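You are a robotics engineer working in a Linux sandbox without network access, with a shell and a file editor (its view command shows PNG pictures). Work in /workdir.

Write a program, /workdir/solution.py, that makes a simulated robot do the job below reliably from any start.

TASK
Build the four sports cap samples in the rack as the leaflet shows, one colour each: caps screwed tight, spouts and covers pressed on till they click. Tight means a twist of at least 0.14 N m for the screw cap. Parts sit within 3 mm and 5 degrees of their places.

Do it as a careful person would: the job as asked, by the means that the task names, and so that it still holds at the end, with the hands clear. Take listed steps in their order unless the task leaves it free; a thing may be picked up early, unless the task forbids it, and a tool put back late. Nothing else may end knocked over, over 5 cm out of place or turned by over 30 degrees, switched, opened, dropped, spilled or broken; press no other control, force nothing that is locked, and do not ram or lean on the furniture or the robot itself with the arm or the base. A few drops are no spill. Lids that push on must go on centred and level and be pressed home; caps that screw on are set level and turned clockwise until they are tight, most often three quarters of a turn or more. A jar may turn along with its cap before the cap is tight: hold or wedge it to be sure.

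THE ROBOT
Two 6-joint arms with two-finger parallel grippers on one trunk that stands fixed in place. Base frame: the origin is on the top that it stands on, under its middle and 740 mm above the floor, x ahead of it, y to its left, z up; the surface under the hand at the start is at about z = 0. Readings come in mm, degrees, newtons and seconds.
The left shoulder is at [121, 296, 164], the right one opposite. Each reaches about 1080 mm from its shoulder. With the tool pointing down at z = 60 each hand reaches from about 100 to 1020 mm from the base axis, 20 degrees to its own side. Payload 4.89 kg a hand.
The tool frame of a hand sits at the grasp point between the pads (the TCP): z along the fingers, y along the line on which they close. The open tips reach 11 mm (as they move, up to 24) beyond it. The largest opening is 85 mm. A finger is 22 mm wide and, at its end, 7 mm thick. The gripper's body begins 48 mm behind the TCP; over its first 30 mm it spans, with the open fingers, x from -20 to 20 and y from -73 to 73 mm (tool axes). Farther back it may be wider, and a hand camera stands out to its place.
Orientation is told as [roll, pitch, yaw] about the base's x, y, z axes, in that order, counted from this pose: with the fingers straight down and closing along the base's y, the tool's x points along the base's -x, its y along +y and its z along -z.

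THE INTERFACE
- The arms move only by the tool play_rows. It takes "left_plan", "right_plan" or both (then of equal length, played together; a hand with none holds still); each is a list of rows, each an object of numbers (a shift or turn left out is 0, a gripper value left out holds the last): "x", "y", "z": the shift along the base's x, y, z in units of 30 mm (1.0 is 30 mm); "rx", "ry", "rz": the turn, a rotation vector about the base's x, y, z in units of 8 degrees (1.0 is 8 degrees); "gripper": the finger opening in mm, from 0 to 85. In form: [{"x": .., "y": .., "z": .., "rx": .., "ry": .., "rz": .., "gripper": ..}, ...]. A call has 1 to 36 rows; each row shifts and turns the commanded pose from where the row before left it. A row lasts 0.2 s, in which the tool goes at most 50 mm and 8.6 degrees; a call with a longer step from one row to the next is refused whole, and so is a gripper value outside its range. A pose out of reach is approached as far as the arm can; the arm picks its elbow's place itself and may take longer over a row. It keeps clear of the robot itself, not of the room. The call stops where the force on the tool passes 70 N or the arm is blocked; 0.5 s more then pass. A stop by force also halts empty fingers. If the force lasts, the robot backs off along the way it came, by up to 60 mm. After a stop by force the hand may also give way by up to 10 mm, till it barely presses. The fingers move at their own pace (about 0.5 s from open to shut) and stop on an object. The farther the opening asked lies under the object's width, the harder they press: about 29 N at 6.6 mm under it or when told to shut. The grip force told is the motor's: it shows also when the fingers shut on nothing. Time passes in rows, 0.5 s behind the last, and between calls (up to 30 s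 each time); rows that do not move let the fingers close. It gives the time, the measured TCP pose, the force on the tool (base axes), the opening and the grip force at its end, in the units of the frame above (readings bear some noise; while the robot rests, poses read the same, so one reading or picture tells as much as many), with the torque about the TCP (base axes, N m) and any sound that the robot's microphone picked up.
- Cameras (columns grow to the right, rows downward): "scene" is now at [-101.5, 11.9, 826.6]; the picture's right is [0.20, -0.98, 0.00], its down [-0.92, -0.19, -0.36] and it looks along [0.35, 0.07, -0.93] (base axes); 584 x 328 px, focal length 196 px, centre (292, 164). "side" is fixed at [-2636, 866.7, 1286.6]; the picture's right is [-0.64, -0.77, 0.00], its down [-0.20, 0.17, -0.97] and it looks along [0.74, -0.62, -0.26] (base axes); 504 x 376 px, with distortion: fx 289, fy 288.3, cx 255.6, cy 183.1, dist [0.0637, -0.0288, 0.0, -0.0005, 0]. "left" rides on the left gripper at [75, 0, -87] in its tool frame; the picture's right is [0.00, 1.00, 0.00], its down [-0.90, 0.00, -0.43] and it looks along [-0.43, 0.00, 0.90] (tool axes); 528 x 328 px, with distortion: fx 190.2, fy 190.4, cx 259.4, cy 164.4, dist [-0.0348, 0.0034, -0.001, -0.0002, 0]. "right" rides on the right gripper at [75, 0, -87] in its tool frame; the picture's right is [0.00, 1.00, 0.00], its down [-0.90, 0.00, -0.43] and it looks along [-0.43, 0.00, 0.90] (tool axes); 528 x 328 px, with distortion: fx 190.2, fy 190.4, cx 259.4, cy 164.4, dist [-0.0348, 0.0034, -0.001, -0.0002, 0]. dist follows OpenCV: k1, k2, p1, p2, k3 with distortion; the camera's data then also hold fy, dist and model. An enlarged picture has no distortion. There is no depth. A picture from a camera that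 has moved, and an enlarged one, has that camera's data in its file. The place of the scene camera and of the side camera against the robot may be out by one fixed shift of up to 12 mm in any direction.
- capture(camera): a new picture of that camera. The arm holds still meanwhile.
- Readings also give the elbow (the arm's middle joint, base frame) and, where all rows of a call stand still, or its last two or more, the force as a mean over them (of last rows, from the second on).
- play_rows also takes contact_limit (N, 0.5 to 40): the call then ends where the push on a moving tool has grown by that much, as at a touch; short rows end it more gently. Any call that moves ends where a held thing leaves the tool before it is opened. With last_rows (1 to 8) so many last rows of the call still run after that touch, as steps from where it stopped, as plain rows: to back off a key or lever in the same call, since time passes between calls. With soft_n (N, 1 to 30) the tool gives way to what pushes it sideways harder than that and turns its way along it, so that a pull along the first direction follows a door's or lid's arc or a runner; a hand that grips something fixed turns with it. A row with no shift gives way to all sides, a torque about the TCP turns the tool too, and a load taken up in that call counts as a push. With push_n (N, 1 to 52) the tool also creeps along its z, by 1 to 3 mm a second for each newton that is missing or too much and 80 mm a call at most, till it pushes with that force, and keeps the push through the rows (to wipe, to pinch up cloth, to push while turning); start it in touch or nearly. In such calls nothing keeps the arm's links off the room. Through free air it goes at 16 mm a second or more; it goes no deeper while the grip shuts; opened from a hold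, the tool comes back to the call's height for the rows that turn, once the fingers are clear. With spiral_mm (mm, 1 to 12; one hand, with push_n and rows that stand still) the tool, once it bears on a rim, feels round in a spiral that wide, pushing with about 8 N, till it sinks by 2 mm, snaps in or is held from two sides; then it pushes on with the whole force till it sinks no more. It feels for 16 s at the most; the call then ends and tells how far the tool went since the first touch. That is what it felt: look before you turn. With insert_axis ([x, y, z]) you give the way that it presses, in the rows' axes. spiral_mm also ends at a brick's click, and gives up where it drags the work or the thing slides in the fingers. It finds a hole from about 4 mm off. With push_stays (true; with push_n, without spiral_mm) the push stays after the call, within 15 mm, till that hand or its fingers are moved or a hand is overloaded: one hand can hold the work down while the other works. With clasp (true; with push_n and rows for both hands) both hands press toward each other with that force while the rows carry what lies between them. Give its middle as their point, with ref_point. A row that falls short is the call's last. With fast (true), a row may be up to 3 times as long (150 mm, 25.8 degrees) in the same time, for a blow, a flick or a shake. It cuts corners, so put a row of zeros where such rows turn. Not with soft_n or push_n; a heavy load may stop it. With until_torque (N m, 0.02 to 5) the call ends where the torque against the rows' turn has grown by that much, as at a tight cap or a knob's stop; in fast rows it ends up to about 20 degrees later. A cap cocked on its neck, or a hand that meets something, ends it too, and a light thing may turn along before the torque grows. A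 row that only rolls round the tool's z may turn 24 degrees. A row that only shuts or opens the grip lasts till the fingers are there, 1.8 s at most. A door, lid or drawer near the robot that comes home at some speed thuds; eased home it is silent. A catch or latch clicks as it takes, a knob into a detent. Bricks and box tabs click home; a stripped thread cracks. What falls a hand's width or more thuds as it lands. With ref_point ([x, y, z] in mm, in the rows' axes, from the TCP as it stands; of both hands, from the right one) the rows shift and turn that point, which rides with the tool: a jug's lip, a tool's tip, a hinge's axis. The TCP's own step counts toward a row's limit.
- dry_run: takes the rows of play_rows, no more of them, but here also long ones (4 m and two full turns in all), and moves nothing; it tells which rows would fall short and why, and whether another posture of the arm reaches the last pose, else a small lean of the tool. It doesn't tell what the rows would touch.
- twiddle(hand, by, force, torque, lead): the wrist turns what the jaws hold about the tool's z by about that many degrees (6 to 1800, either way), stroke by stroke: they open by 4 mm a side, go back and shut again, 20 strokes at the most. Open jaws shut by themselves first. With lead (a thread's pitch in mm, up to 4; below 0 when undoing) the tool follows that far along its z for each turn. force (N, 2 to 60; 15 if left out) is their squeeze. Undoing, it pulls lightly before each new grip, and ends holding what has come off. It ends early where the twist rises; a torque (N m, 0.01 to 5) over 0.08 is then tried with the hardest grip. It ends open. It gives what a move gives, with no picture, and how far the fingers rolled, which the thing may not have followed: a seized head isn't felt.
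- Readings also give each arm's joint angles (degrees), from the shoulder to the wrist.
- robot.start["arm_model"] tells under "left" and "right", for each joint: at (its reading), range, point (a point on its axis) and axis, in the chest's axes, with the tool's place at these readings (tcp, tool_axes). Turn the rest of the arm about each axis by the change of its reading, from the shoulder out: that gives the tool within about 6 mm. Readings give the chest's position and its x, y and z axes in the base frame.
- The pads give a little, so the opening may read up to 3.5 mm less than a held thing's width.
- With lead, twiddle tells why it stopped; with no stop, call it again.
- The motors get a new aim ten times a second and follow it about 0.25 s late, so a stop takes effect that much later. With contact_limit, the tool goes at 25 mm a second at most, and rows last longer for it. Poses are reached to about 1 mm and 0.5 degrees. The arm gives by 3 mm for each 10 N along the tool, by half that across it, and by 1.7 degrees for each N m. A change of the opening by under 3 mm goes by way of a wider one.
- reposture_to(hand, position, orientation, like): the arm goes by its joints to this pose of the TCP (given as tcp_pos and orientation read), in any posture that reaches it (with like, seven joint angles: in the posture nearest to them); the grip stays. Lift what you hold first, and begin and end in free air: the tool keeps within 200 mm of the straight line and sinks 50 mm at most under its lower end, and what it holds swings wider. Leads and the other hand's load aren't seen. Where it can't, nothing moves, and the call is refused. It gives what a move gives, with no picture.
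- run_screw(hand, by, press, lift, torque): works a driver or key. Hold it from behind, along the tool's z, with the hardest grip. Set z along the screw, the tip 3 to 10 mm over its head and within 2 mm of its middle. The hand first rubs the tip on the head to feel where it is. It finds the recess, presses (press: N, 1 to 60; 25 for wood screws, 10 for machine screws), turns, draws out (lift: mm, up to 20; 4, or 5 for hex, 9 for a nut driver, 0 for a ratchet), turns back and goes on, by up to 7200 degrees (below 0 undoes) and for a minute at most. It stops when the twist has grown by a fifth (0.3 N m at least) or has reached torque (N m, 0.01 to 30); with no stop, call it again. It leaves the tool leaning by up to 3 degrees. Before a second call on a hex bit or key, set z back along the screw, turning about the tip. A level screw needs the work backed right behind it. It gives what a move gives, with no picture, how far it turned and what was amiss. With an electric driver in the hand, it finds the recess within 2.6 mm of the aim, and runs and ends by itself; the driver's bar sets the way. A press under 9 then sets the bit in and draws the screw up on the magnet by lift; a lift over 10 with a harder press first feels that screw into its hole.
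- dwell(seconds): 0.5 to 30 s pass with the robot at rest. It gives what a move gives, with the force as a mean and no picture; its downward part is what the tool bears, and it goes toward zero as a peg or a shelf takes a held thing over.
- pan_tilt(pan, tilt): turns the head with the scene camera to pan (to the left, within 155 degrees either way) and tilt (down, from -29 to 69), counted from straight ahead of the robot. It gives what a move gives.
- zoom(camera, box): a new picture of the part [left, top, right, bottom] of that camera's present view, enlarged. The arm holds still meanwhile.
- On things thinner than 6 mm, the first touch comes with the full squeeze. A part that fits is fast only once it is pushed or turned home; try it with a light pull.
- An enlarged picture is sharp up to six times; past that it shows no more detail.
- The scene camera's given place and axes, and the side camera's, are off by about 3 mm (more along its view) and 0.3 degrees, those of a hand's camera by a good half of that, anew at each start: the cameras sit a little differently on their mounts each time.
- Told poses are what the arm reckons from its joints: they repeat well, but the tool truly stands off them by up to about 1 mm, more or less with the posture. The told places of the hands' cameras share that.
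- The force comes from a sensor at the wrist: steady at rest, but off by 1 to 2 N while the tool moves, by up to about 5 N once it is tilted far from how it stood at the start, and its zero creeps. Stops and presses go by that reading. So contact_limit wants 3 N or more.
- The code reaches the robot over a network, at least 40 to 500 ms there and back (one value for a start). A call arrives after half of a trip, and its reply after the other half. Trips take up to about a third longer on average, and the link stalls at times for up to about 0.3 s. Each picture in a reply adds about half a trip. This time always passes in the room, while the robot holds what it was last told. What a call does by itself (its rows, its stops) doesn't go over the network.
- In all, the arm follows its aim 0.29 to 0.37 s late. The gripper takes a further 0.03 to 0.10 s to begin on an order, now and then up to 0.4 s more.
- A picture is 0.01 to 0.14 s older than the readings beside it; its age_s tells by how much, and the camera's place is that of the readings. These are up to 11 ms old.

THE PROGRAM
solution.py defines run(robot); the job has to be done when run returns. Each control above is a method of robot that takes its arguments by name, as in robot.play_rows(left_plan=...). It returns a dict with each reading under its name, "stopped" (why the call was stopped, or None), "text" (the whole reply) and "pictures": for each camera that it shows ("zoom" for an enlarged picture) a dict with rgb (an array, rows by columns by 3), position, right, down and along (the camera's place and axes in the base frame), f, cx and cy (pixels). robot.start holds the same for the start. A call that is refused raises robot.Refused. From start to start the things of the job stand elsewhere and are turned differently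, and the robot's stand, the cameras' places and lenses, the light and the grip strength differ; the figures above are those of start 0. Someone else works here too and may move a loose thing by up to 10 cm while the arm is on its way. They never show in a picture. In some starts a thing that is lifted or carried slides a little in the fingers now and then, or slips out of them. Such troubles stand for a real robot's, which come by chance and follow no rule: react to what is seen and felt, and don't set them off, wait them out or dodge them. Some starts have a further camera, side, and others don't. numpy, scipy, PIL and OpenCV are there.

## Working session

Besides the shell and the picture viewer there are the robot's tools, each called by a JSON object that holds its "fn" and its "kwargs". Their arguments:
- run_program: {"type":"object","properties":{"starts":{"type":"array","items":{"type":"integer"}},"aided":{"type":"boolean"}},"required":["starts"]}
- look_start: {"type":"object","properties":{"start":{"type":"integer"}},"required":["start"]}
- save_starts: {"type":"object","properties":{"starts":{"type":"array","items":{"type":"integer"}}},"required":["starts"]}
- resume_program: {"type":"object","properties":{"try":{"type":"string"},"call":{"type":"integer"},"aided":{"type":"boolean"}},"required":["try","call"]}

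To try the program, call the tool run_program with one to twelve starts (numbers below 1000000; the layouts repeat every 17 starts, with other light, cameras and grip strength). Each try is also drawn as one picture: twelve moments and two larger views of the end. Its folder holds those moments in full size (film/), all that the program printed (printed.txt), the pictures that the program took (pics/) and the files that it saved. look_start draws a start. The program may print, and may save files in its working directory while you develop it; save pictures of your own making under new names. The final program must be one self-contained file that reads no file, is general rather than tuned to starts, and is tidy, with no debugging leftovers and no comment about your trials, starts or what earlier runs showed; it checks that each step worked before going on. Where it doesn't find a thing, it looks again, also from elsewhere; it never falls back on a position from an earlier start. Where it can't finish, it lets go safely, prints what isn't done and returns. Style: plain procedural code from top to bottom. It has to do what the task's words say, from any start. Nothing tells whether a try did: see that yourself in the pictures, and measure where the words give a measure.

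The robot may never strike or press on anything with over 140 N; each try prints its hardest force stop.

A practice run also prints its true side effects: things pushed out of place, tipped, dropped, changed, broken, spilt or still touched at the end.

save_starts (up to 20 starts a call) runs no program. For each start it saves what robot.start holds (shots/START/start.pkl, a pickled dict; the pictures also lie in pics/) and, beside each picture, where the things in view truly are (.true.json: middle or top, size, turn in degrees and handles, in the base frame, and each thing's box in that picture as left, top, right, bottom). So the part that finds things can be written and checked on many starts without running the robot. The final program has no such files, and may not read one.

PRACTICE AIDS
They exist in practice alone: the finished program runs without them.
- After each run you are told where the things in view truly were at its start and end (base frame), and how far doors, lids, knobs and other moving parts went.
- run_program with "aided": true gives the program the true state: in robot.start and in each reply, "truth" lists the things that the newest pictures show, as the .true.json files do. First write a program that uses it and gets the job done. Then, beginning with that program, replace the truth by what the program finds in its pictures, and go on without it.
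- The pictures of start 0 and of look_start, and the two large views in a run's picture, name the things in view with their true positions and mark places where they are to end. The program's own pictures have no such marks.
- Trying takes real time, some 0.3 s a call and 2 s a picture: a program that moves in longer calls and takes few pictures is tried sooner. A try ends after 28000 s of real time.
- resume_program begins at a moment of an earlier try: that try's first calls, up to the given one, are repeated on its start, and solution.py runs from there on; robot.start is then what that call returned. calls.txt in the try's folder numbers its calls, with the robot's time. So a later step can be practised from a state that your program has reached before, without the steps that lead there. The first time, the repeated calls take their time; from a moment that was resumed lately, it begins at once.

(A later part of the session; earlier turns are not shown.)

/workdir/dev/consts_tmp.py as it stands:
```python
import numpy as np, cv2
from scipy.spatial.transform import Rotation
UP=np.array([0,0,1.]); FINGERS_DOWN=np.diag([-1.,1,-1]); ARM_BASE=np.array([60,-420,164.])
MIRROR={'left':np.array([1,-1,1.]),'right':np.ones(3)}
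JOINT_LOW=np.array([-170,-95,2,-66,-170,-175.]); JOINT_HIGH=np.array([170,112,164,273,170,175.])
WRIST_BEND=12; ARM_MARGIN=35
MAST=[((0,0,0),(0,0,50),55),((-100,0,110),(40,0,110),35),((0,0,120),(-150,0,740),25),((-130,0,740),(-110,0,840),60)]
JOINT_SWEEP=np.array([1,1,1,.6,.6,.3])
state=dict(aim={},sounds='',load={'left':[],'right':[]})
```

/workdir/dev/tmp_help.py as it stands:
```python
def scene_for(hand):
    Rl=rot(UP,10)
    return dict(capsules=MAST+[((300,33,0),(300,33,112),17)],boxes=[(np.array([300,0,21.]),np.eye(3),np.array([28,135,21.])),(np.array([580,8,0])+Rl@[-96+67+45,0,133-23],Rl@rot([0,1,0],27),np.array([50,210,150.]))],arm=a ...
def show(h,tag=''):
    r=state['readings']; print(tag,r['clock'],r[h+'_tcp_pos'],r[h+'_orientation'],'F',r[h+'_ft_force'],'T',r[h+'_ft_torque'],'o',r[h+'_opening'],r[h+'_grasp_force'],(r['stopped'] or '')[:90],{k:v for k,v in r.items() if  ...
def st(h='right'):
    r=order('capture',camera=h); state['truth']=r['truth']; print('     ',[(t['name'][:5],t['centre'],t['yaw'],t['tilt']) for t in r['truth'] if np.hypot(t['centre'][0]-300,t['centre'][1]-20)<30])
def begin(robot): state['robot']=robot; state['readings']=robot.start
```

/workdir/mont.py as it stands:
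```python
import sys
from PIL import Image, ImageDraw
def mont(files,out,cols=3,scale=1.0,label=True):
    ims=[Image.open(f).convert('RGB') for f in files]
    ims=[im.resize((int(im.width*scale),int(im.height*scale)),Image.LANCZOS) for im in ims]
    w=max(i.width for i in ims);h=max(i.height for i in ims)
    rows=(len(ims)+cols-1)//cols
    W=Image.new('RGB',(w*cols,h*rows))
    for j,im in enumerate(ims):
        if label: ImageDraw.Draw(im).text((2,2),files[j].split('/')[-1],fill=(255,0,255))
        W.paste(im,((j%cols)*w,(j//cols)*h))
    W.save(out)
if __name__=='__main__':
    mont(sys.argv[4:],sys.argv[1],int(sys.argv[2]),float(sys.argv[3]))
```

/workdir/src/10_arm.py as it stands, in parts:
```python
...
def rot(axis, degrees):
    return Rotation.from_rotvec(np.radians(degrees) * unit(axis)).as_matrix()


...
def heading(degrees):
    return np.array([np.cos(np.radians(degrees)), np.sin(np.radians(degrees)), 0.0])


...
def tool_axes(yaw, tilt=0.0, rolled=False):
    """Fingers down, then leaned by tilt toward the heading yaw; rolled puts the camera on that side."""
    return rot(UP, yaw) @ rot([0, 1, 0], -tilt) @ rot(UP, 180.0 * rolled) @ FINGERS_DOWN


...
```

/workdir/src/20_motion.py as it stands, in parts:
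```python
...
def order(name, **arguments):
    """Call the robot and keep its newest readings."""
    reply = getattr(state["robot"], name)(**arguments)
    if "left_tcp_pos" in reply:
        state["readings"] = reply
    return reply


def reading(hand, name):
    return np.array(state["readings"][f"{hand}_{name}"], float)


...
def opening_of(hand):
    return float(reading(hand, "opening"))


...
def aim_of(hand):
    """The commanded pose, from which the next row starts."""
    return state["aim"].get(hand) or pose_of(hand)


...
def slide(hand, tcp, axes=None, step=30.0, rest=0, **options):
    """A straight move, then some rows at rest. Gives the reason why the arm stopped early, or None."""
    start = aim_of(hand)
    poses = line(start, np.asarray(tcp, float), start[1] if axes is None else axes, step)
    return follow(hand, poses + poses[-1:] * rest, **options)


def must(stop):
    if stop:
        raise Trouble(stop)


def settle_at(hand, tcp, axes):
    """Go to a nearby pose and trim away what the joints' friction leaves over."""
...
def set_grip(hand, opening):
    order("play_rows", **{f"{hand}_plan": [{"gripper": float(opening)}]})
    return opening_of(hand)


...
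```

```bash
cd /workdir && head -24 runs/022_start4/printed.txt | cut -c1-200;  python3 mont.py pics/m.png 3 1.0 runs/022_start4/pics/*_zoom.png
```

```text
relax 241.2 [300.9, 34.7, 130.6] [0.3, 0.1, -104.9] F [0.0, -0.5, 12.6] T [-0.05, -0.05, 0.0] o 18.4 25.7  
      [('sampl', [301.0, 1.0, 21.0], -90.0, 0), ('prefo', [301.0, 35.0, 55.0], -8.0, 0), ('screw', [301.0, 35.0, 102.0], 178.0, 0), ('spout', [301.0, 35.0, 113.0], -36.0, 0)]
(np.float64(12.477712664200102), array([ 67.93624008,  36.03574553,  75.78001536, 111.81576089,
        90.        , -97.06375992]), array([[ 0.96592583,  0.25881905,  0.        ],
       [ 0.25881905, -0.96592583,  0.        ],
       [ 0.        ,  0.        , -1.        ]]), np.float64(13.495712280273438))
{'name': 'dust cover', 'centre': [204.0, -292.0, 12.0], 'size': [28.0, 28.0, 24.0], 'yaw': 116.0, 'tilt': 0, 'foot_top_z': [0.0, 24.0]}
None
grip 254.2 [203.1, -291.6, 24.0] [-0.1, 0.0, -165.2] F [-0.9, 0.5, 2.7] T [0.01, -0.15, 0.0] o 26.9 26.1  
{'name': 'dust cover', 'centre': [204.0, -291.0, 152.0], 'size': [28.0, 28.0, 24.0], 'yaw': 116.0, 'tilt': 0, 'foot_top_z': [140.0, 164.0]}
(np.float64(-3.4913773202646343), array([ 40.84038834,  -3.46206483, 116.9484766 , 113.48641177,
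        90.        , -64.15961166]), array([[ 0.25881905,  0.96592583,  0.        ],
       [ 0.96592583, -0.25881905,  0.        ],
       [ 0.        ,  0.        , -1.        ]]), np.float64(-2.3726654052734375))
{'name': 'spout', 'centre': [301.0, 35.0, 113.0], 'size': [19.0, 19.0, 18.0], 'yaw': -36.0, 'tilt': 0, 'foot_top_z': [104.0, 122.0]}
hover 264.8 [301.0, 34.2, 155.8] [0.1, 0.2, -104.9] F [-0.2, -0.3, -0.4] T [0.03, -0.04, -0.01] o 26.9 25.7  
{'name': 'dust cover', 'centre': [301.0, 35.0, 143.0], 'size': [28.0, 28.0, 24.0], 'yaw': 176.0, 'tilt': 0, 'foot_top_z': [131.0, 156.0]}
 267.3 [300.4, 35.2, 135.0] [0.1, 0.2, -104.9] F [-0.5, -0.5, 0.5] T [0.06, -0.1, 0.01] o 26.9 25.4  
down 268.4 [300.3, 35.2, 134.1] [0.1, 0.2, -104.9] F [-0.4, 0.2, 0.1] T [-0.03, -0.09, -0.01] o 26.9 25.6  
     [([300.0, 36.0, 122.0], [110.0, 134.0], 0)]
down 269.7 [300.3, 35.2, 133.0] [0.1, 0.2, -104.9] F [-0.2, -0.3, 0.1] T [0.04, -0.04, 0.01] o 26.9 25.6  
     [([300.0, 36.0, 121.0], [109.0, 133.0], 0)]
down 270.9 [300.4, 35.1, 132.1] [0.1, 0.2, -104.9] F [-0.3, -0.5, 0.4] T [0.07, -0.07, 0.01] o 26.9 25.6  
     [([300.0, 36.0, 120.0], [108.0, 132.0], 0)]
```

View /workdir/pics/m.png

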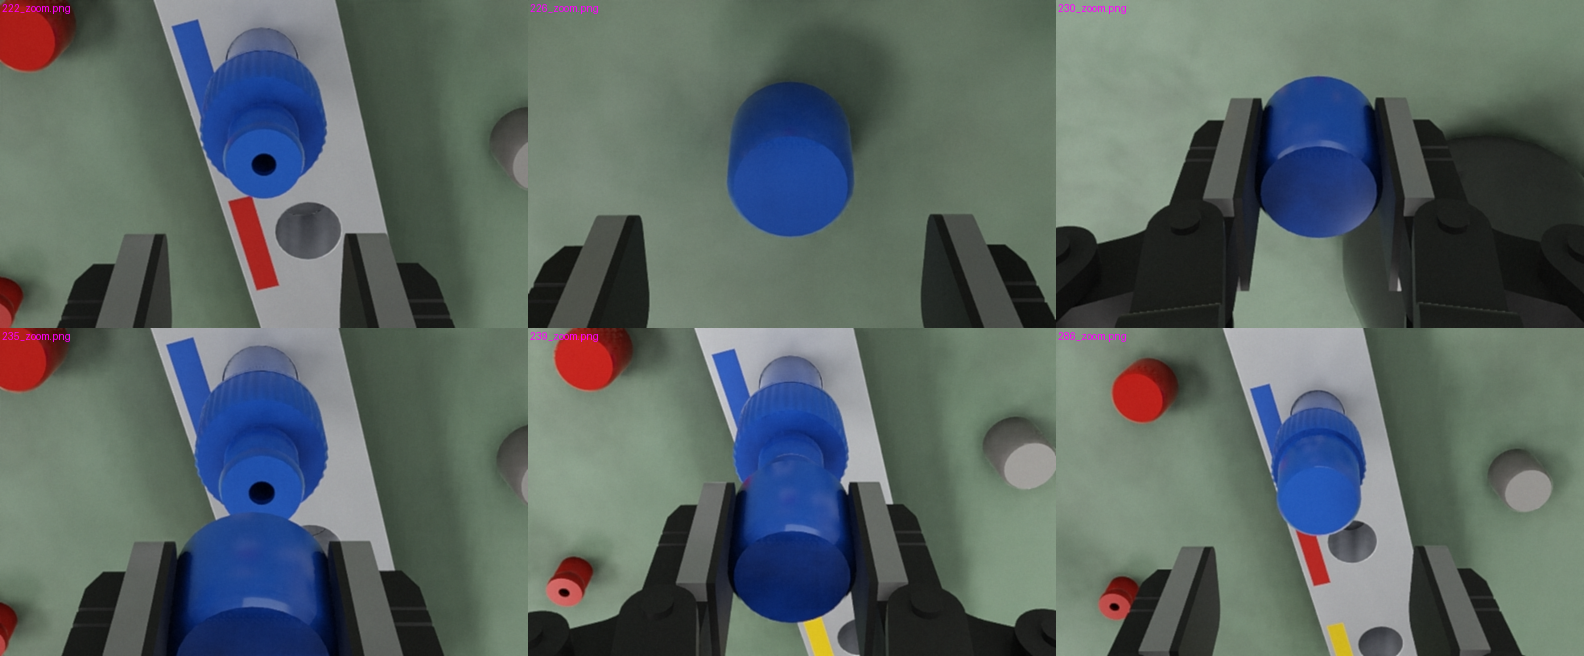

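```bash
cd /workdir
cat > dev/e15.py <<'EOF'
H=np.array([300.6,35.,0]); h='right'
def rel(tag=''):
    r=order('capture',camera='left'); T=r['truth']
    near=lambda n:[t for t in T if t['name']==n and np.hypot(t['centre'][0]-300,t['centre'][1]-20)<40]
    if not(near('screw cap') and near('preform')): T=order('capture',camera='right')['truth']
    c,p,k=near('screw cap')[0],near('preform')[0],near('sample rack')
    v=(c['yaw']-p['yaw'])%360
    print(f"{tag:14s} rel {v:.0f} pre {p['yaw']} tilt {p['tilt']} cap {c['centre']} rack {k[0]['centre'][:2] if k else ''} {k[0]['yaw'] if k else ''} {k[0]['tilt'] if k else ''} F {reading(h,'ft_force')} T {reading(h,'ft_torque')} z {reading(h,'tcp_pos')} {reading(h,'orientation')} {opening_of(h)}")
    return v
def reset():
    set_grip(h,45); state['aim'][h]=None
    must(slide(h,H+[0,0,125])); state['aim'][h]=None; set_grip('left',0)
    must(slide(h,H+[0,0,125],tool_axes(20))); settle_at(h,H+[0,0,111],tool_axes(20)); set_grip(h,0)
    v=rel('regrip'); a=250-v
    must(slide(h,H+[0,0,111.3],tool_axes(20+a),rest=1)); rel('undone'); set_grip(h,45)
    must(slide(h,H+[0,0,111.3],tool_axes(90),rest=1)); 
EOF
cat > dev/e16.py <<'EOF'
def run(robot):
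    begin(robot)
    reset(); set_grip(h,0); rel('grip')
    for a in list(range(10,30,10))+list(range(30,70,3)):
        slide(h,H+[0,0,111],tool_axes(90-a)); rel('cal%d'%a)
    reset(); set_grip('left',40); rel('ready')
EOF
cat dev/consts_tmp.py src/10_arm.py src/20_motion.py dev/tmp_help.py dev/e15.py dev/e16.py > solution.py
```

```text
(no output)
```

{"fn": "resume_program", "kwargs": {"try": "018_start4", "call": 138, "aided": true}}

```text
start 4: the program ran to its end; ended at 234 s after 58 calls; force stops 0; side effects: none; picture: runs/023_start4/film.png
truly, at the start (base frame, mm): sample rack middle [300.0, 0.0, 21.0], turned -90.0 degrees; preform middle [334.0, 301.0, 24.0], turned -86.0 degrees; preform middle [326.0, 402.0, 24.0], turned -86.0 degrees; preform middle [338.0, 251.0, 24.0], turned -86.0 degrees; preform middle [330.0, 352.0, 24.0], turned -86.0 degrees; screw cap middle [273.0, -390.0, 17.0], turned 83.0 degrees; spout middle [287.0, -441.0, 9.0], turned 75.0 degrees; dust cover middle [392.0, -36.0, 12.0], turned 179.0 degrees; screw cap middle [162.0, -112.0, 17.0], turned 166.0 degrees; spout middle [106.0, -230.0, 9.0], turned -82.0 degrees; screw cap middle [295.0, -269.0, 17.0], turned -122.0 degrees; dust cover middle [220.0, 59.0, 12.0], turned 144.0 degrees; screw cap middle [217.0, -201.0, 17.0], turned 47.0 degrees; spout middle [288.0, -202.0, 9.0], turned 6.0 degrees; dust cover middle [350.0, -326.0, 12.0], turned 66.0 degrees; leaflet middle [580.0, 8.0, 133.0], turned -80.0 degrees
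truly, at the end (base frame, mm): sample rack middle [301.0, 1.0, 21.0], turned -90.0 degrees; preform middle [301.0, 35.0, 55.0], turned -12.0 degrees; preform middle [337.0, 252.0, 23.0], turned -86.0 degrees; screw cap middle [273.0, -390.0, 17.0], turned 83.0 degrees; spout middle [287.0, -441.0, 9.0], turned 75.0 degrees; dust cover middle [392.0, -36.0, 12.0], turned 179.0 degrees; screw cap middle [301.0, 35.0, 102.0], turned -122.0 degrees; spout middle [106.0, -230.0, 9.0], turned -82.0 degrees; dust cover middle [204.0, -292.0, 12.0], turned 116.0 degrees; screw cap middle [295.0, -269.0, 17.0], turned -122.0 degrees; spout middle [157.0, -52.0, 9.0], turned 97.0 degrees; dust cover middle [220.0, 59.0, 12.0], turned 144.0 degrees; screw cap middle [217.0, -201.0, 17.0], turned 47.0 degrees; spout middle [288.0, -202.0, 9.0], turned 6.0 degrees; dust cover middle [350.0, -326.0, 12.0], turned 66.0 degrees; leaflet middle [580.0, 8.0, 133.0], turned -80.0 degrees
08 -0.04  0.02] z [300.   35.1 110.9] [ 0.  0. 54.] 33.6
cal39          rel 211 pre -9.0 tilt 0 cap [301.0, 35.0, 102.0] rack [301.0, 1.0] -90.0 0 F [-0.9 -0.2 -0.1] T [ 0.05 -0.11  0.07] z [300.   35.1 110.9] [ 0.   0.  50.8] 33.6
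cal42          rel 209 pre -9.0 tilt 0 cap [301.0, 35.0, 102.0] rack [301.0, 1.0] -90.0 0 F [-2.6 -0.7  0.2] T [0.12 0.01 0.09] z [300.2  35.1 110.9] [ 0.1  0.1 48.3] 33.6
cal45          rel 206 pre -9.0 tilt 0 cap [301.0, 35.0, 102.0] rack [301.0, 1.0] -90.0 0 F [-0.8 -0.7  0.2] T [ 0.1  -0.04  0.12] z [300.1  35.1 110.8] [ 0.   0.  45.2] 33.6
cal48          rel 203 pre -9.0 tilt 0 cap [301.0, 35.0, 102.0] rack [301.0, 1.0] -90.0 0 F [-2.8 -0.3  0.8] T [0.06 0.01 0.14] z [300.2  35.1 110.8] [ 0.1  0.1 42.3] 33.6
cal51          rel 200 pre -9.0 tilt 0 cap [301.0, 35.0, 102.0] rack [301.0, 1.0] -90.0 0 F [-0.9 -0.7  0. ] T [ 0.1  -0.07  0.17] z [300.   35.1 110.8] [ 0.   0.  39.1] 33.6
cal54          rel 197 pre -9.0 tilt 0 cap [301.0, 35.0, 102.0] rack [301.0, 1.0] -90.0 0 F [-3.4 -0.6  0.3] T [ 0.09 -0.06  0.2 ] z [300.2  35.1 110.8] [ 0.   0.1 36.1] 33.6
cal57          rel 194 pre -9.0 tilt 0 cap [301.0, 35.0, 102.0] rack [301.0, 1.0] -90.0 0 F [-1.  -0.5 -0.1] T [ 0.07 -0.07  0.24] z [300.   35.1 110.7] [ 0.   0.1 33.4] 33.6
cal60          rel 191 pre -9.0 tilt 0 cap [301.0, 35.0, 102.0] rack [301.0, 1.0] -90.0 0 F [-0.7 -0.5 -0.2] T [ 0.06 -0.04  0.23] z [299.9  35.1 110.7] [ 0.   0.  30.5] 33.6
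cal63          rel 188 pre -9.0 tilt 0 cap [301.0, 35.0, 102.0] rack [301.0, 1.0] -90.0 0 F [-2.6 -0.6  0.1] T [0.1  0.04 0.25] z [300.2  35.1 110.7] [ 0.   0.2 27.2] 33.6
cal66          rel 186 pre -10.0 tilt 0 cap [301.0, 35.0, 102.0] rack [301.0, 1.0] -90.0 0 F [-1.3 -0.4  0.4] T [ 0.04 -0.06  0.28] z [299.9  35.2 110.7] [ 0.   0.1 24.5] 33.6
cal69          rel 186 pre -12.0 tilt 0 cap [301.0, 35.0, 102.0] rack [301.0, 1.0] -90.0 0 F [-2.5 -0.7  0.2] T [0.17 0.01 0.29] z [300.5  35.1 110.7] [ 0.1  0.2 21.3] 33.6
regrip         rel 187 pre -12.0 tilt 0 cap [301.0, 35.0, 102.0] rack [301.0, 1.0] -90.0 0 F [-0.5 -0.1  1. ] T [ 0.15 -0.06 -0.02] z [300.4  35.3 110.8] [-0.1 -0.2 20.2] 33.6
undone         rel 250 pre -12.0 tilt 0 cap [301.0, 35.0, 102.0] rack [301.0, 1.0] -90.0 0 F [-3.2 -0.8  0.4] T [ 0.14  0.05 -0.03] z [300.5  35.3 111.5] [ 0.2 -0.1 83.4] 33.6
ready          rel 250 pre -12.0 tilt 0 cap [301.0, 35.0, 102.0] rack [301.0, 1.0] -90.0 0 F [-0.3 -0.6  0.1] T [ 0.09 -0.06  0.02] z [300.4  35.3 111.5] [-0.3 -0.1 89.9] 45.5
```

```bash
cd /workdir && cat runs/023_start4/printed.txt | cut -c1-220; tail -1 runs/023_start4/calls.txt
```

```text
regrip         rel 186 pre -9.0 tilt 0 cap [301.0, 35.0, 102.0] rack [301.0, 1.0] -90.0 0 F [-0.5 -0.4 -0.1] T [ 0.08 -0.08  0.  ] z [300.8  35.5 111.5] [-0.2  0.  19.9] 33.1
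undone         rel 250 pre -9.0 tilt 0 cap [301.0, 35.0, 102.0] rack [301.0, 1.0] -90.0 0 F [-0.6 -1.1  2.7] T [ 0.07  0.02 -0.04] z [300.2  35.9 111.9] [ 0.   0.  83.8] 33.1
grip           rel 250 pre -9.0 tilt 0 cap [301.0, 35.0, 102.0] rack [301.0, 1.0] -90.0 0 F [-0.2 -0.6  0.4] T [ 0.12 -0.02  0.  ] z [300.1  35.1 111.2] [ 0.   0.  89.7] 33.6
cal10          rel 241 pre -9.0 tilt 0 cap [301.0, 35.0, 102.0] rack [301.0, 1.0] -90.0 0 F [-1.  -0.6 -0.1] T [0.14 0.08 0.03] z [300.   35.1 111.1] [-0.1  0.  80. ] 33.6
cal20          rel 231 pre -9.0 tilt 0 cap [301.0, 35.0, 102.0] rack [301.0, 1.0] -90.0 0 F [-1.1 -0.4  0. ] T [ 0.05 -0.04  0.03] z [300.2  35.1 111. ] [ 0.   0.  69.9] 33.6
cal30          rel 220 pre -9.0 tilt 0 cap [301.0, 35.0, 102.0] rack [301.0, 1.0] -90.0 0 F [-0.5  0.1  0. ] T [ 0.   -0.06  0.03] z [300.   35.1 110.9] [ 0.   0.  59.8] 33.6
cal33          rel 218 pre -9.0 tilt 0 cap [301.0, 35.0, 102.0] rack [301.0, 1.0] -90.0 0 F [-1.  -0.5  0.1] T [ 0.08 -0.07  0.04] z [300.2  35.1 110.9] [ 0.1  0.1 57.1] 33.6
cal36          rel 215 pre -9.0 tilt 0 cap [301.0, 35.0, 102.0] rack [301.0, 1.0] -90.0 0 F [-0.4 -0.5 -0.2] T [ 0.08 -0.04  0.02] z [300.   35.1 110.9] [ 0.  0. 54.] 33.6
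cal39          rel 211 pre -9.0 tilt 0 cap [301.0, 35.0, 102.0] rack [301.0, 1.0] -90.0 0 F [-0.9 -0.2 -0.1] T [ 0.05 -0.11  0.07] z [300.   35.1 110.9] [ 0.   0.  50.8] 33.6
cal42          rel 209 pre -9.0 tilt 0 cap [301.0, 35.0, 102.0] rack [301.0, 1.0] -90.0 0 F [-2.6 -0.7  0.2] T [0.12 0.01 0.09] z [300.2  35.1 110.9] [ 0.1  0.1 48.3] 33.6
cal45          rel 206 pre -9.0 tilt 0 cap [301.0, 35.0, 102.0] rack [301.0, 1.0] -90.0 0 F [-0.8 -0.7  0.2] T [ 0.1  -0.04  0.12] z [300.1  35.1 110.8] [ 0.   0.  45.2] 33.6
cal48          rel 203 pre -9.0 tilt 0 cap [301.0, 35.0, 102.0] rack [301.0, 1.0] -90.0 0 F [-2.8 -0.3  0.8] T [0.06 0.01 0.14] z [300.2  35.1 110.8] [ 0.1  0.1 42.3] 33.6
cal51          rel 200 pre -9.0 tilt 0 cap [301.0, 35.0, 102.0] rack [301.0, 1.0] -90.0 0 F [-0.9 -0.7  0. ] T [ 0.1  -0.07  0.17] z [300.   35.1 110.8] [ 0.   0.  39.1] 33.6
cal54          rel 197 pre -9.0 tilt 0 cap [301.0, 35.0, 102.0] rack [301.0, 1.0] -90.0 0 F [-3.4 -0.6  0.3] T [ 0.09 -0.06  0.2 ] z [300.2  35.1 110.8] [ 0.   0.1 36.1] 33.6
cal57          rel 194 pre -9.0 tilt 0 cap [301.0, 35.0, 102.0] rack [301.0, 1.0] -90.0 0 F [-1.  -0.5 -0.1] T [ 0.07 -0.07  0.24] z [300.   35.1 110.7] [ 0.   0.1 33.4] 33.6
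cal60          rel 191 pre -9.0 tilt 0 cap [301.0, 35.0, 102.0] rack [301.0, 1.0] -90.0 0 F [-0.7 -0.5 -0.2] T [ 0.06 -0.04  0.23] z [299.9  35.1 110.7] [ 0.   0.  30.5] 33.6
cal63          rel 188 pre -9.0 tilt 0 cap [301.0, 35.0, 102.0] rack [301.0, 1.0] -90.0 0 F [-2.6 -0.6  0.1] T [0.1  0.04 0.25] z [300.2  35.1 110.7] [ 0.   0.2 27.2] 33.6
cal66          rel 186 pre -10.0 tilt 0 cap [301.0, 35.0, 102.0] rack [301.0, 1.0] -90.0 0 F [-1.3 -0.4  0.4] T [ 0.04 -0.06  0.28] z [299.9  35.2 110.7] [ 0.   0.1 24.5] 33.6
cal69          rel 186 pre -12.0 tilt 0 cap [301.0, 35.0, 102.0] rack [301.0, 1.0] -90.0 0 F [-2.5 -0.7  0.2] T [0.17 0.01 0.29] z [300.5  35.1 110.7] [ 0.1  0.2 21.3] 33.6
regrip         rel 187 pre -12.0 tilt 0 cap [301.0, 35.0, 102.0] rack [301.0, 1.0] -90.0 0 F [-0.5 -0.1  1. ] T [ 0.15 -0.06 -0.02] z [300.4  35.3 110.8] [-0.1 -0.2 20.2] 33.6
undone         rel 250 pre -12.0 tilt 0 cap [301.0, 35.0, 102.0] rack [301.0, 1.0] -90.0 0 F [-3.2 -0.8  0.4] T [ 0.14  0.05 -0.03] z [300.5  35.3 111.5] [ 0.2 -0.1 83.4] 33.6
ready          rel 250 pre -12.0 tilt 0 cap [301.0, 35.0, 102.0] rack [301.0, 1.0] -90.0 0 F [-0.3 -0.6  0.1] T [ 0.09 -0.06  0.02] z [300.4  35.3 111.5] [-0.3 -0.1 89.9] 45.5
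196 233.8 s capture
```

```bash
cd /workdir
cat > dev/e17.py <<'EOF'
def wrench():
    return np.r_[reading(h,'ft_force'),reading(h,'ft_torque')]
def wedge_test(dirn,M,Fd,extra=0.0):
    print('=== wedge',dirn,M,Fd,extra)
    settle_at(h,H+[0,0,111],tool_axes(90)); set_grip(h,0); order('dwell',seconds=0.5); zero=wrench()
    d=heading(dirn); ax=np.cross(UP,d); piv=H+[0,0,31]; p0,A0=aim_of(h); th=0; dz=0; turn=0
    def go():
        R=rot(ax,th); must(slide(h,piv+R@(p0-[0,0,dz]-piv),rot(ax,extra*min(1,th/3))@R@rot(UP,-turn)@A0,rest=1))
        w=wrench()-zero; m=-(w[3:]+np.cross([0,0,.08],w[:3]))@ax; return m,w
    th=2.; m,w=go()
    for k in range(8):
        if abs(m-M)<0.08 and abs(w[2]-Fd)<3: break
        th+=np.clip((M-m)*1.5,-.7,.7); dz+=np.clip((Fd-w[2])*.25,-2,2); m,w=go(); print('   th %.2f dz %.1f m %.2f'%(th,dz,m),w.round(2))
    for k in range(7):
        turn+=14; th+=np.clip((M-m)*1.0,-.4,.4); dz+=np.clip((Fd-w[2])*.2,-2,2); m,w=go(); print('   turn %d th %.2f m %.2f'%(turn,th,m),w.round(2),end=' '); 
        T=order('capture',camera='left')['truth']; near=lambda n:[t for t in T if t['name']==n and np.hypot(t['centre'][0]-300,t['centre'][1]-20)<40]
        c,p,kk=near('screw cap')[0],near('preform')[0],near('sample rack')[0]; print('rel',(c['yaw']-p['yaw'])%360,'pre',p['yaw'],p['tilt'],'rack',kk['centre'],kk['yaw'],kk['tilt'])
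    th=0;dz=0;go(); rel('end'); set_grip(h,45); rel('open')
def run(robot):
    begin(robot)
    for a in ((90,.5,0),(-90,.8,0),(90,.8,8,1.),(0,.5,8)):
        wedge_test(*a); reset(); set_grip('left',40)
EOF
cat dev/consts_tmp.py src/10_arm.py src/20_motion.py dev/tmp_help.py dev/e15.py dev/e17.py > solution.py
```

```text
(no output)
```

{"fn": "resume_program", "kwargs": {"try": "023_start4", "call": 196, "aided": true}}

```text
start 4: the program ran to its end; ended at 407 s after 171 calls; force stops 0; side effects: none; picture: runs/024_start4/film.png
truly, at the start (base frame, mm): sample rack middle [300.0, 0.0, 21.0], turned -90.0 degrees; preform middle [334.0, 301.0, 24.0], turned -86.0 degrees; preform middle [326.0, 402.0, 24.0], turned -86.0 degrees; preform middle [338.0, 251.0, 24.0], turned -86.0 degrees; preform middle [330.0, 352.0, 24.0], turned -86.0 degrees; screw cap middle [273.0, -390.0, 17.0], turned 83.0 degrees; spout middle [287.0, -441.0, 9.0], turned 75.0 degrees; dust cover middle [392.0, -36.0, 12.0], turned 179.0 degrees; screw cap middle [162.0, -112.0, 17.0], turned 166.0 degrees; spout middle [106.0, -230.0, 9.0], turned -82.0 degrees; screw cap middle [295.0, -269.0, 17.0], turned -122.0 degrees; dust cover middle [220.0, 59.0, 12.0], turned 144.0 degrees; screw cap middle [217.0, -201.0, 17.0], turned 47.0 degrees; spout middle [288.0, -202.0, 9.0], turned 6.0 degrees; dust cover middle [350.0, -326.0, 12.0], turned 66.0 degrees; leaflet middle [580.0, 8.0, 133.0], turned -80.0 degrees
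truly, at the end (base frame, mm): sample rack middle [300.0, 3.0, 21.0], turned -91.0 degrees; preform middle [300.0, 36.0, 55.0], turned -129.0 degrees; preform middle [337.0, 252.0, 23.0], turned -86.0 degrees; screw cap middle [273.0, -390.0, 17.0], turned 83.0 degrees; spout middle [287.0, -441.0, 9.0], turned 75.0 degrees; dust cover middle [392.0, -36.0, 12.0], turned 179.0 degrees; screw cap middle [300.0, 36.0, 102.0], turned 120.0 degrees; spout middle [106.0, -230.0, 9.0], turned -82.0 degrees; dust cover middle [204.0, -292.0, 12.0], turned 116.0 degrees; screw cap middle [295.0, -269.0, 17.0], turned -122.0 degrees; spout middle [157.0, -52.0, 9.0], turned 97.0 degrees; dust cover middle [220.0, 59.0, 12.0], turned 144.0 degrees; screw cap middle [217.0, -201.0, 17.0], turned 47.0 degrees; spout middle [288.0, -202.0, 9.0], turned 6.0 degrees; dust cover middle [350.0, -326.0, 12.0], turned 66.0 degrees; leaflet middle [580.0, 8.0, 133.0], turned -80.0 degrees
.0, 5.0] -91.0 0 F [ 1.6  1.  -0.3] T [ 0.05 -0.17 -0.02] z [301.2  34.9 111.1] [ 0.3 -0.3 -7.8] 32.9
open           rel 188 pre -92.0 tilt 3 cap [299.0, 36.0, 102.0] rack [300.0, 5.0] -91.0 0 F [ 0.  -0.8  0.1] T [ 0.11 -0.02  0.  ] z [300.   34.9 112. ] [ 0.3 -0.3 -7.8] 45.3
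regrip         rel 188 pre -96.0 tilt 1 cap [300.0, 35.0, 102.0] rack [299.0, 3.0] -91.0 0 F [-2.5  2.3  2.1] T [0.1  0.03 0.  ] z [300.5  35.4 111.6] [ 0.5  0.3 20. ] 32.9
undone         rel 250 pre -96.0 tilt 1 cap [300.0, 35.0, 102.0] rack [299.0, 3.0] -91.0 0 F [-3.1  2.3  1.9] T [ 0.25 -0.04 -0.02] z [300.   36.6 112.3] [ 0.3  0.1 81.7] 32.9
=== wedge 0 0.5 8 0.0
   th 2.64 dz 2.0 m 0.16 [-2.2  -0.1   4.2  -0.1   0.02 -0.02]
   th 3.15 dz 3.0 m 0.18 [-1.3  -0.5   6.6  -0.08 -0.08 -0.02]
   th 3.63 dz 3.3 m 0.24 [-2.5   1.    6.6   0.12 -0.04 -0.03]
   th 4.02 dz 3.7 m 0.34 [-3.7  -0.5   9.6  -0.1  -0.04 -0.02]
   th 4.26 dz 3.2 m 0.47 [-4.4  -0.2   7.7  -0.08 -0.12 -0.04]
   turn 14 th 4.29 m 0.34 [-4.1  -0.7   7.5   0.01 -0.01 -0.03] rel 238.0 pre -98.0 4 rack [300.0, 3.0, 21.0] -91.0 0
   turn 28 th 4.45 m 0.45 [-6.3   1.2   7.7   0.06  0.05 -0.03] rel 225.0 pre -98.0 5 rack [300.0, 3.0, 21.0] -91.0 0
   turn 42 th 4.50 m 0.43 [-4.7  -0.4   7.9  -0.07 -0.05  0.  ] rel 213.0 pre -100.0 5 rack [300.0, 3.0, 21.0] -91.0 0
   turn 56 th 4.57 m 0.35 [-4.4   2.1   7.2  -0.07  0.    0.02] rel 202.0 pre -103.0 5 rack [300.0, 3.0, 21.0] -91.0 0
   turn 70 th 4.72 m 0.51 [-6.1   1.8   8.1   0.06 -0.02  0.07] rel 194.0 pre -108.0 5 rack [300.0, 3.0, 21.0] -91.0 0
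   turn 84 th 4.71 m 0.23 [-3.7   1.9   4.8   0.14  0.07  0.01] rel 195.0 pre -115.0 4 rack [300.0, 3.0, 21.0] -91.0 0
   turn 98 th 4.99 m 0.24 [-2.9   1.7   7.3   0.11 -0.01 -0.03] rel 195.0 pre -129.0 4 rack [300.0, 3.0, 21.0] -91.0 0
end            rel 195 pre -129.0 tilt 0 cap [300.0, 36.0, 103.0] rack [300.0, 3.0] -91.0 0 F [-1.   0.8 -0.5] T [0.19 0.07 0.  ] z [300.3  35.3 111.1] [ 0.   0.6 -8. ] 32.4
open           rel 194 pre -128.0 tilt 0 cap [300.0, 36.0, 102.0] rack [300.0, 3.0] -91.0 0 F [-0.5 -0.5 -0.1] T [ 0.09 -0.09  0.  ] z [300.6  35.2 111.2] [ 0.1  0.1 -8. ] 44.9
regrip         rel 195 pre -129.0 tilt 0 cap [300.0, 35.0, 102.0] rack [300.0, 3.0] -91.0 0 F [ 1.1  2.7 -0.5] T [ 0.34 -0.01 -0.01] z [300.1  35.8 110.7] [ 0.1  0.2 20.3] 32.9
undone         rel 250 pre -129.0 tilt 0 cap [301.0, 35.0, 102.0] rack [300.0, 3.0] -91.0 0 F [-3.8  0.3  0.3] T [ 0.08 -0.04 -0.02] z [300.5  36.2 111. ] [ 0.3  0.  75.3] 32.9
```

```bash
cd /workdir && cat runs/024_start4/printed.txt | cut -c1-200; tail -1 runs/024_start4/calls.txt
```

```text
=== wedge 90 0.5 0 0.0
   th 2.65 dz 0.1 m 0.06 [-0.4  -0.9   2.3  -0.01 -0.02  0.  ]
   th 3.30 dz -0.5 m 0.01 [-1.   -0.7  -0.8  -0.05  0.04  0.  ]
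   th 4.00 dz -0.3 m 0.12 [-0.6  -2.    0.   -0.04 -0.05  0.  ]
   th 4.57 dz -0.3 m 0.19 [ 0.3  -2.6   0.   -0.02 -0.05 -0.01]
   th 5.04 dz -0.3 m 0.27 [-0.2  -3.7   2.   -0.03 -0.05 -0.02]
   th 5.39 dz -0.8 m 0.25 [-1.   -4.3   0.   -0.09 -0.03 -0.02]
   th 5.76 dz -0.8 m 0.31 [-0.6  -4.5   0.   -0.05  0.   -0.02]
   th 6.04 dz -0.8 m 0.38 [-1.   -5.4   0.   -0.05 -0.02 -0.03]
   turn 14 th 6.16 m 0.41 [-1.4  -5.6   0.8  -0.04 -0.06  0.02] rel 237.0 pre -13.0 5 rack [301.0, 2.0, 21.0] -90.0 0
   turn 28 th 6.25 m 0.35 [-0.9  -3.5   0.1   0.07  0.13 -0.04] rel 224.0 pre -14.0 5 rack [301.0, 2.0, 21.0] -90.0 0
   turn 42 th 6.41 m 0.23 [-2.6  -2.8   0.2   0.01  0.36  0.  ] rel 211.0 pre -15.0 5 rack [301.0, 2.0, 21.0] -90.0 0
   turn 56 th 6.67 m 0.47 [-2.3  -3.5   0.3   0.19  0.24  0.06] rel 199.0 pre -17.0 5 rack [301.0, 2.0, 21.0] -90.0 0
   turn 70 th 6.70 m 0.40 [-1.2  -3.5   0.3   0.12  0.07  0.07] rel 190.0 pre -21.0 5 rack [301.0, 3.0, 21.0] -90.0 0
   turn 84 th 6.80 m 0.44 [-1.1  -3.1   0.3   0.19  0.13  0.04] rel 191.0 pre -35.0 5 rack [301.0, 3.0, 21.0] -90.0 0
   turn 98 th 6.86 m 0.56 [-0.4  -4.9   0.4   0.17  0.07  0.1 ] rel 191.0 pre -49.0 5 rack [301.0, 3.0, 21.0] -90.0 0
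end            rel 191 pre -49.0 tilt 2 cap [300.0, 34.0, 102.0] rack [301.0, 3.0] -90.0 0 F [ 0.4 -1.3  0.2] T [ 0.07 -0.07  0.01] z [300.4  34.7 111.1] [-0.2  0.  -7.9] 33.6
open           rel 191 pre -49.0 tilt 0 cap [301.0, 37.0, 102.0] rack [301.0, 3.0] -90.0 0 F [-0.2 -0.5  0.4] T [ 0.07 -0.04  0.01] z [300.3  34.7 111.1] [-0.2  0.  -7.9] 44.9
regrip         rel 191 pre -47.0 tilt 1 cap [301.0, 35.0, 102.0] rack [301.0, 3.0] -90.0 0 F [-0.3 -0.3  0.4] T [ 0.06 -0.07  0.  ] z [301.   35.1 111.2] [-0.1  0.  19.8] 33.6
undone         rel 249 pre -46.0 tilt 1 cap [301.0, 35.0, 102.0] rack [301.0, 3.0] -90.0 0 F [ 2.2 -0.4  2. ] T [ 0.04 -0.42 -0.02] z [300.4  35.4 111.7] [-0.5  0.1 78.9] 33.6
=== wedge -90 0.8 0 0.0
   th 2.70 dz -0.0 m 0.10 [ 0.7   0.5   0.   -0.06  0.05 -0.02]
   th 3.40 dz -0.0 m 0.19 [ 0.7   2.1   0.4  -0.02  0.   -0.02]
   th 4.10 dz -0.1 m 0.32 [ 0.7   3.   -0.2  -0.08  0.08 -0.01]
   th 4.80 dz -0.1 m 0.32 [ 0.2   3.1   0.   -0.07  0.06 -0.01]
   th 5.50 dz -0.1 m 0.49 [-0.1   5.9   1.9  -0.02  0.    0.  ]
   th 5.96 dz -0.5 m 0.51 [ 0.4   5.8   0.2  -0.05  0.07  0.  ]
   th 6.39 dz -0.6 m 0.50 [ 0.3   5.2   0.   -0.08  0.07 -0.01]
   th 6.85 dz -0.6 m 0.52 [ 0.2   5.5   0.2  -0.08  0.03  0.  ]
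   turn 14 th 7.13 m 0.59 [ 0.4   5.3  -0.2  -0.17 -0.13  0.  ] rel 237.0 pre -47.0 5 rack [301.0, 1.0, 21.0] -90.0 0
   turn 28 th 7.33 m 0.58 [ 0.    5.   -0.1  -0.18 -0.22 -0.03] rel 222.0 pre -47.0 5 rack [301.0, 1.0, 21.0] -90.0 0
   turn 42 th 7.55 m 0.77 [ 1.9   5.2   0.4  -0.35 -0.24  0.04] rel 210.0 pre -48.0 5 rack [301.0, 1.0, 21.0] -90.0 0
   turn 56 th 7.59 m 0.68 [ 1.3   4.6  -0.3  -0.31 -0.28  0.06] rel 198.0 pre -50.0 5 rack [301.0, 0.0, 21.0] -90.0 0
   turn 70 th 7.71 m 0.77 [ 1.9   5.    0.5  -0.37 -0.13  0.04] rel 189.0 pre -55.0 5 rack [301.0, 0.0, 21.0] -90.0 0
   turn 84 th 7.74 m 0.72 [ 1.2   4.6   0.3  -0.35 -0.17  0.1 ] rel 186.0 pre -65.0 5 rack [301.0, 0.0, 21.0] -90.0 0
   turn 98 th 7.82 m 0.64 [-1.3   4.1   3.1  -0.31  0.03  0.11] rel 186.0 pre -80.0 5 rack [301.0, 0.0, 21.0] -90.0 0
end            rel 186 pre -80.0 tilt 2 cap [303.0, 35.0, 102.0] rack [301.0, 0.0] -90.0 0 F [-0.5 -1.  -0.1] T [ 0.12 -0.05  0.01] z [300.8  35.1 110.5] [ 0.3  0.  -8.1] 33.6
open           rel 186 pre -80.0 tilt 2 cap [303.0, 33.0, 102.0] rack [301.0, 0.0] -90.0 0 F [-0.2 -0.9  0. ] T [ 0.13 -0.06  0.01] z [300.8  35.2 110.4] [-0.2  0.  -8.1] 45.5
regrip         rel 186 pre -74.0 tilt 0 cap [301.0, 34.0, 102.0] rack [301.0, 1.0] -90.0 0 F [ 0.  -0.4  0.4] T [ 0.01 -0.05  0.01] z [301.   34.6 111.9] [ 0.1  0.1 19.9] 33.6
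undone         rel 251 pre -74.0 tilt 0 cap [301.0, 34.0, 102.0] rack [301.0, 1.0] -90.0 0 F [-0.8 -0.9  3.4] T [ 0.03 -0.04 -0.02] z [300.9  34.8 112.3] [ 0.3  0.1 84.4] 33.6
=== wedge 90 0.8 8 1.0
   th 2.70 dz 2.0 m 0.01 [-0.3  -0.4   4.4  -0.02  0.1   0.  ]
   th 3.40 dz 2.9 m 0.08 [-1.   -0.6   7.3   0.03  0.08  0.  ]
   th 4.10 dz 3.1 m 0.28 [-0.5  -2.9   7.3   0.05  0.12  0.  ]
   th 4.80 dz 3.2 m 0.36 [-1.   -4.7   7.4  -0.02  0.07 -0.01]
   th 5.47 dz 3.4 m 0.44 [-0.9  -5.6   7.9  -0.01  0.14 -0.01]
   th 6.01 dz 3.4 m 0.32 [ 0.2  -5.    8.1  -0.08  0.   -0.01]
   th 6.71 dz 3.4 m 0.53 [-1.4  -8.    8.7  -0.11  0.15 -0.01]
   th 7.11 dz 3.2 m 0.52 [-0.1  -8.4   8.3  -0.15  0.   -0.01]
   turn 14 th 7.39 m 0.50 [-1.3  -6.2   7.7   0.    0.15  0.01] rel 237.0 pre -75.0 5 rack [301.0, 2.0, 21.0] -90.0 0
   turn 28 th 7.70 m 0.40 [-1.3  -6.4   8.4  -0.11  0.25  0.  ] rel 225.0 pre -76.0 5 rack [301.0, 2.0, 21.0] -90.0 0
   turn 42 th 8.09 m 0.71 [ 0.4  -7.9   5.9   0.08  0.31  0.  ] rel 211.0 pre -76.0 5 rack [301.0, 2.0, 21.0] -90.0 0
   turn 56 th 8.18 m 0.67 [ 0.1  -6.3   6.1   0.17  0.3   0.06] rel 200.0 pre -78.0 5 rack [301.0, 2.0, 21.0] -90.0 0
   turn 70 th 8.31 m 0.63 [ 0.8  -6.9   5.2   0.08  0.15  0.08] rel 192.0 pre -81.0 5 rack [301.0, 3.0, 21.0] -90.0 0
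   turn 84 th 8.48 m 0.64 [ 1.7  -8.    7.8   0.    0.1   0.05] rel 189.0 pre -87.0 5 rack [301.0, 3.0, 21.0] -90.0 0
   turn 98 th 8.64 m 0.82 [ 2.3  -6.7   5.2   0.28  0.11  0.17] rel 189.0 pre -92.0 5 rack [300.0, 5.0, 21.0] -91.0 0
end            rel 188 pre -92.0 tilt 4 cap [297.0, 35.0, 103.0] rack [300.0, 5.0] -91.0 0 F [ 1.6  1.  -0.3] T [ 0.05 -0.17 -0.02] z [301.2  34.9 111.1] [ 0.3 -0.3 -7.8] 32.9
open           rel 188 pre -92.0 tilt 3 cap [299.0, 36.0, 102.0] rack [300.0, 5.0] -91.0 0 F [ 0.  -0.8  0.1] T [ 0.11 -0.02  0.  ] z [300.   34.9 112. ] [ 0.3 -0.3 -7.8] 45.3
regrip         rel 188 pre -96.0 tilt 1 cap [300.0, 35.0, 102.0] rack [299.0, 3.0] -91.0 0 F [-2.5  2.3  2.1] T [0.1  0.03 0.  ] z [300.5  35.4 111.6] [ 0.5  0.3 20. ] 32.9
undone         rel 250 pre -96.0 tilt 1 cap [300.0, 35.0, 102.0] rack [299.0, 3.0] -91.0 0 F [-3.1  2.3  1.9] T [ 0.25 -0.04 -0.02] z [300.   36.6 112.3] [ 0.3  0.1 81.7] 32.9
=== wedge 0 0.5 8 0.0
   th 2.64 dz 2.0 m 0.16 [-2.2  -0.1   4.2  -0.1   0.02 -0.02]
   th 3.15 dz 3.0 m 0.18 [-1.3  -0.5   6.6  -0.08 -0.08 -0.02]
   th 3.63 dz 3.3 m 0.24 [-2.5   1.    6.6   0.12 -0.04 -0.03]
   th 4.02 dz 3.7 m 0.34 [-3.7  -0.5   9.6  -0.1  -0.04 -0.02]
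   th 4.26 dz 3.2 m 0.47 [-4.4  -0.2   7.7  -0.08 -0.12 -0.04]
   turn 14 th 4.29 m 0.34 [-4.1  -0.7   7.5   0.01 -0.01 -0.03] rel 238.0 pre -98.0 4 rack [300.0, 3.0, 21.0] -91.0 0
   turn 28 th 4.45 m 0.45 [-6.3   1.2   7.7   0.06  0.05 -0.03] rel 225.0 pre -98.0 5 rack [300.0, 3.0, 21.0] -91.0 0
   turn 42 th 4.50 m 0.43 [-4.7  -0.4   7.9  -0.07 -0.05  0.  ] rel 213.0 pre -100.0 5 rack [300.0, 3.0, 21.0] -91.0 0
   turn 56 th 4.57 m 0.35 [-4.4   2.1   7.2  -0.07  0.    0.02] rel 202.0 pre -103.0 5 rack [300.0, 3.0, 21.0] -91.0 0
   turn 70 th 4.72 m 0.51 [-6.1   1.8   8.1   0.06 -0.02  0.07] rel 194.0 pre -108.0 5 rack [300.0, 3.0, 21.0] -91.0 0
   turn 84 th 4.71 m 0.23 [-3.7   1.9   4.8   0.14  0.07  0.01] rel 195.0 pre -115.0 4 rack [300.0, 3.0, 21.0] -91.0 0
   turn 98 th 4.99 m 0.24 [-2.9   1.7   7.3   0.11 -0.01 -0.03] rel 195.0 pre -129.0 4 rack [300.0, 3.0, 21.0] -91.0 0
end            rel 195 pre -129.0 tilt 0 cap [300.0, 36.0, 103.0] rack [300.0, 3.0] -91.0 0 F [-1.   0.8 -0.5] T [0.19 0.07 0.  ] z [300.3  35.3 111.1] [ 0.   0.6 -8. ] 32.4
open           rel 194 pre -128.0 tilt 0 cap [300.0, 36.0, 102.0] rack [300.0, 3.0] -91.0 0 F [-0.5 -0.5 -0.1] T [ 0.09 -0.09  0.  ] z [300.6  35.2 111.2] [ 0.1  0.1 -8. ] 44.9
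regrip         rel 195 pre -129.0 tilt 0 cap [300.0, 35.0, 102.0] rack [300.0, 3.0] -91.0 0 F [ 1.1  2.7 -0.5] T [ 0.34 -0.01 -0.01] z [300.1  35.8 110.7] [ 0.1  0.2 20.3] 32.9
undone         rel 250 pre -129.0 tilt 0 cap [301.0, 35.0, 102.0] rack [300.0, 3.0] -91.0 0 F [-3.8  0.3  0.3] T [ 0.08 -0.04 -0.02] z [300.5  36.2 111. ] [ 0.3  0.  75.3] 32.9
367 407.2 s play_rows
```

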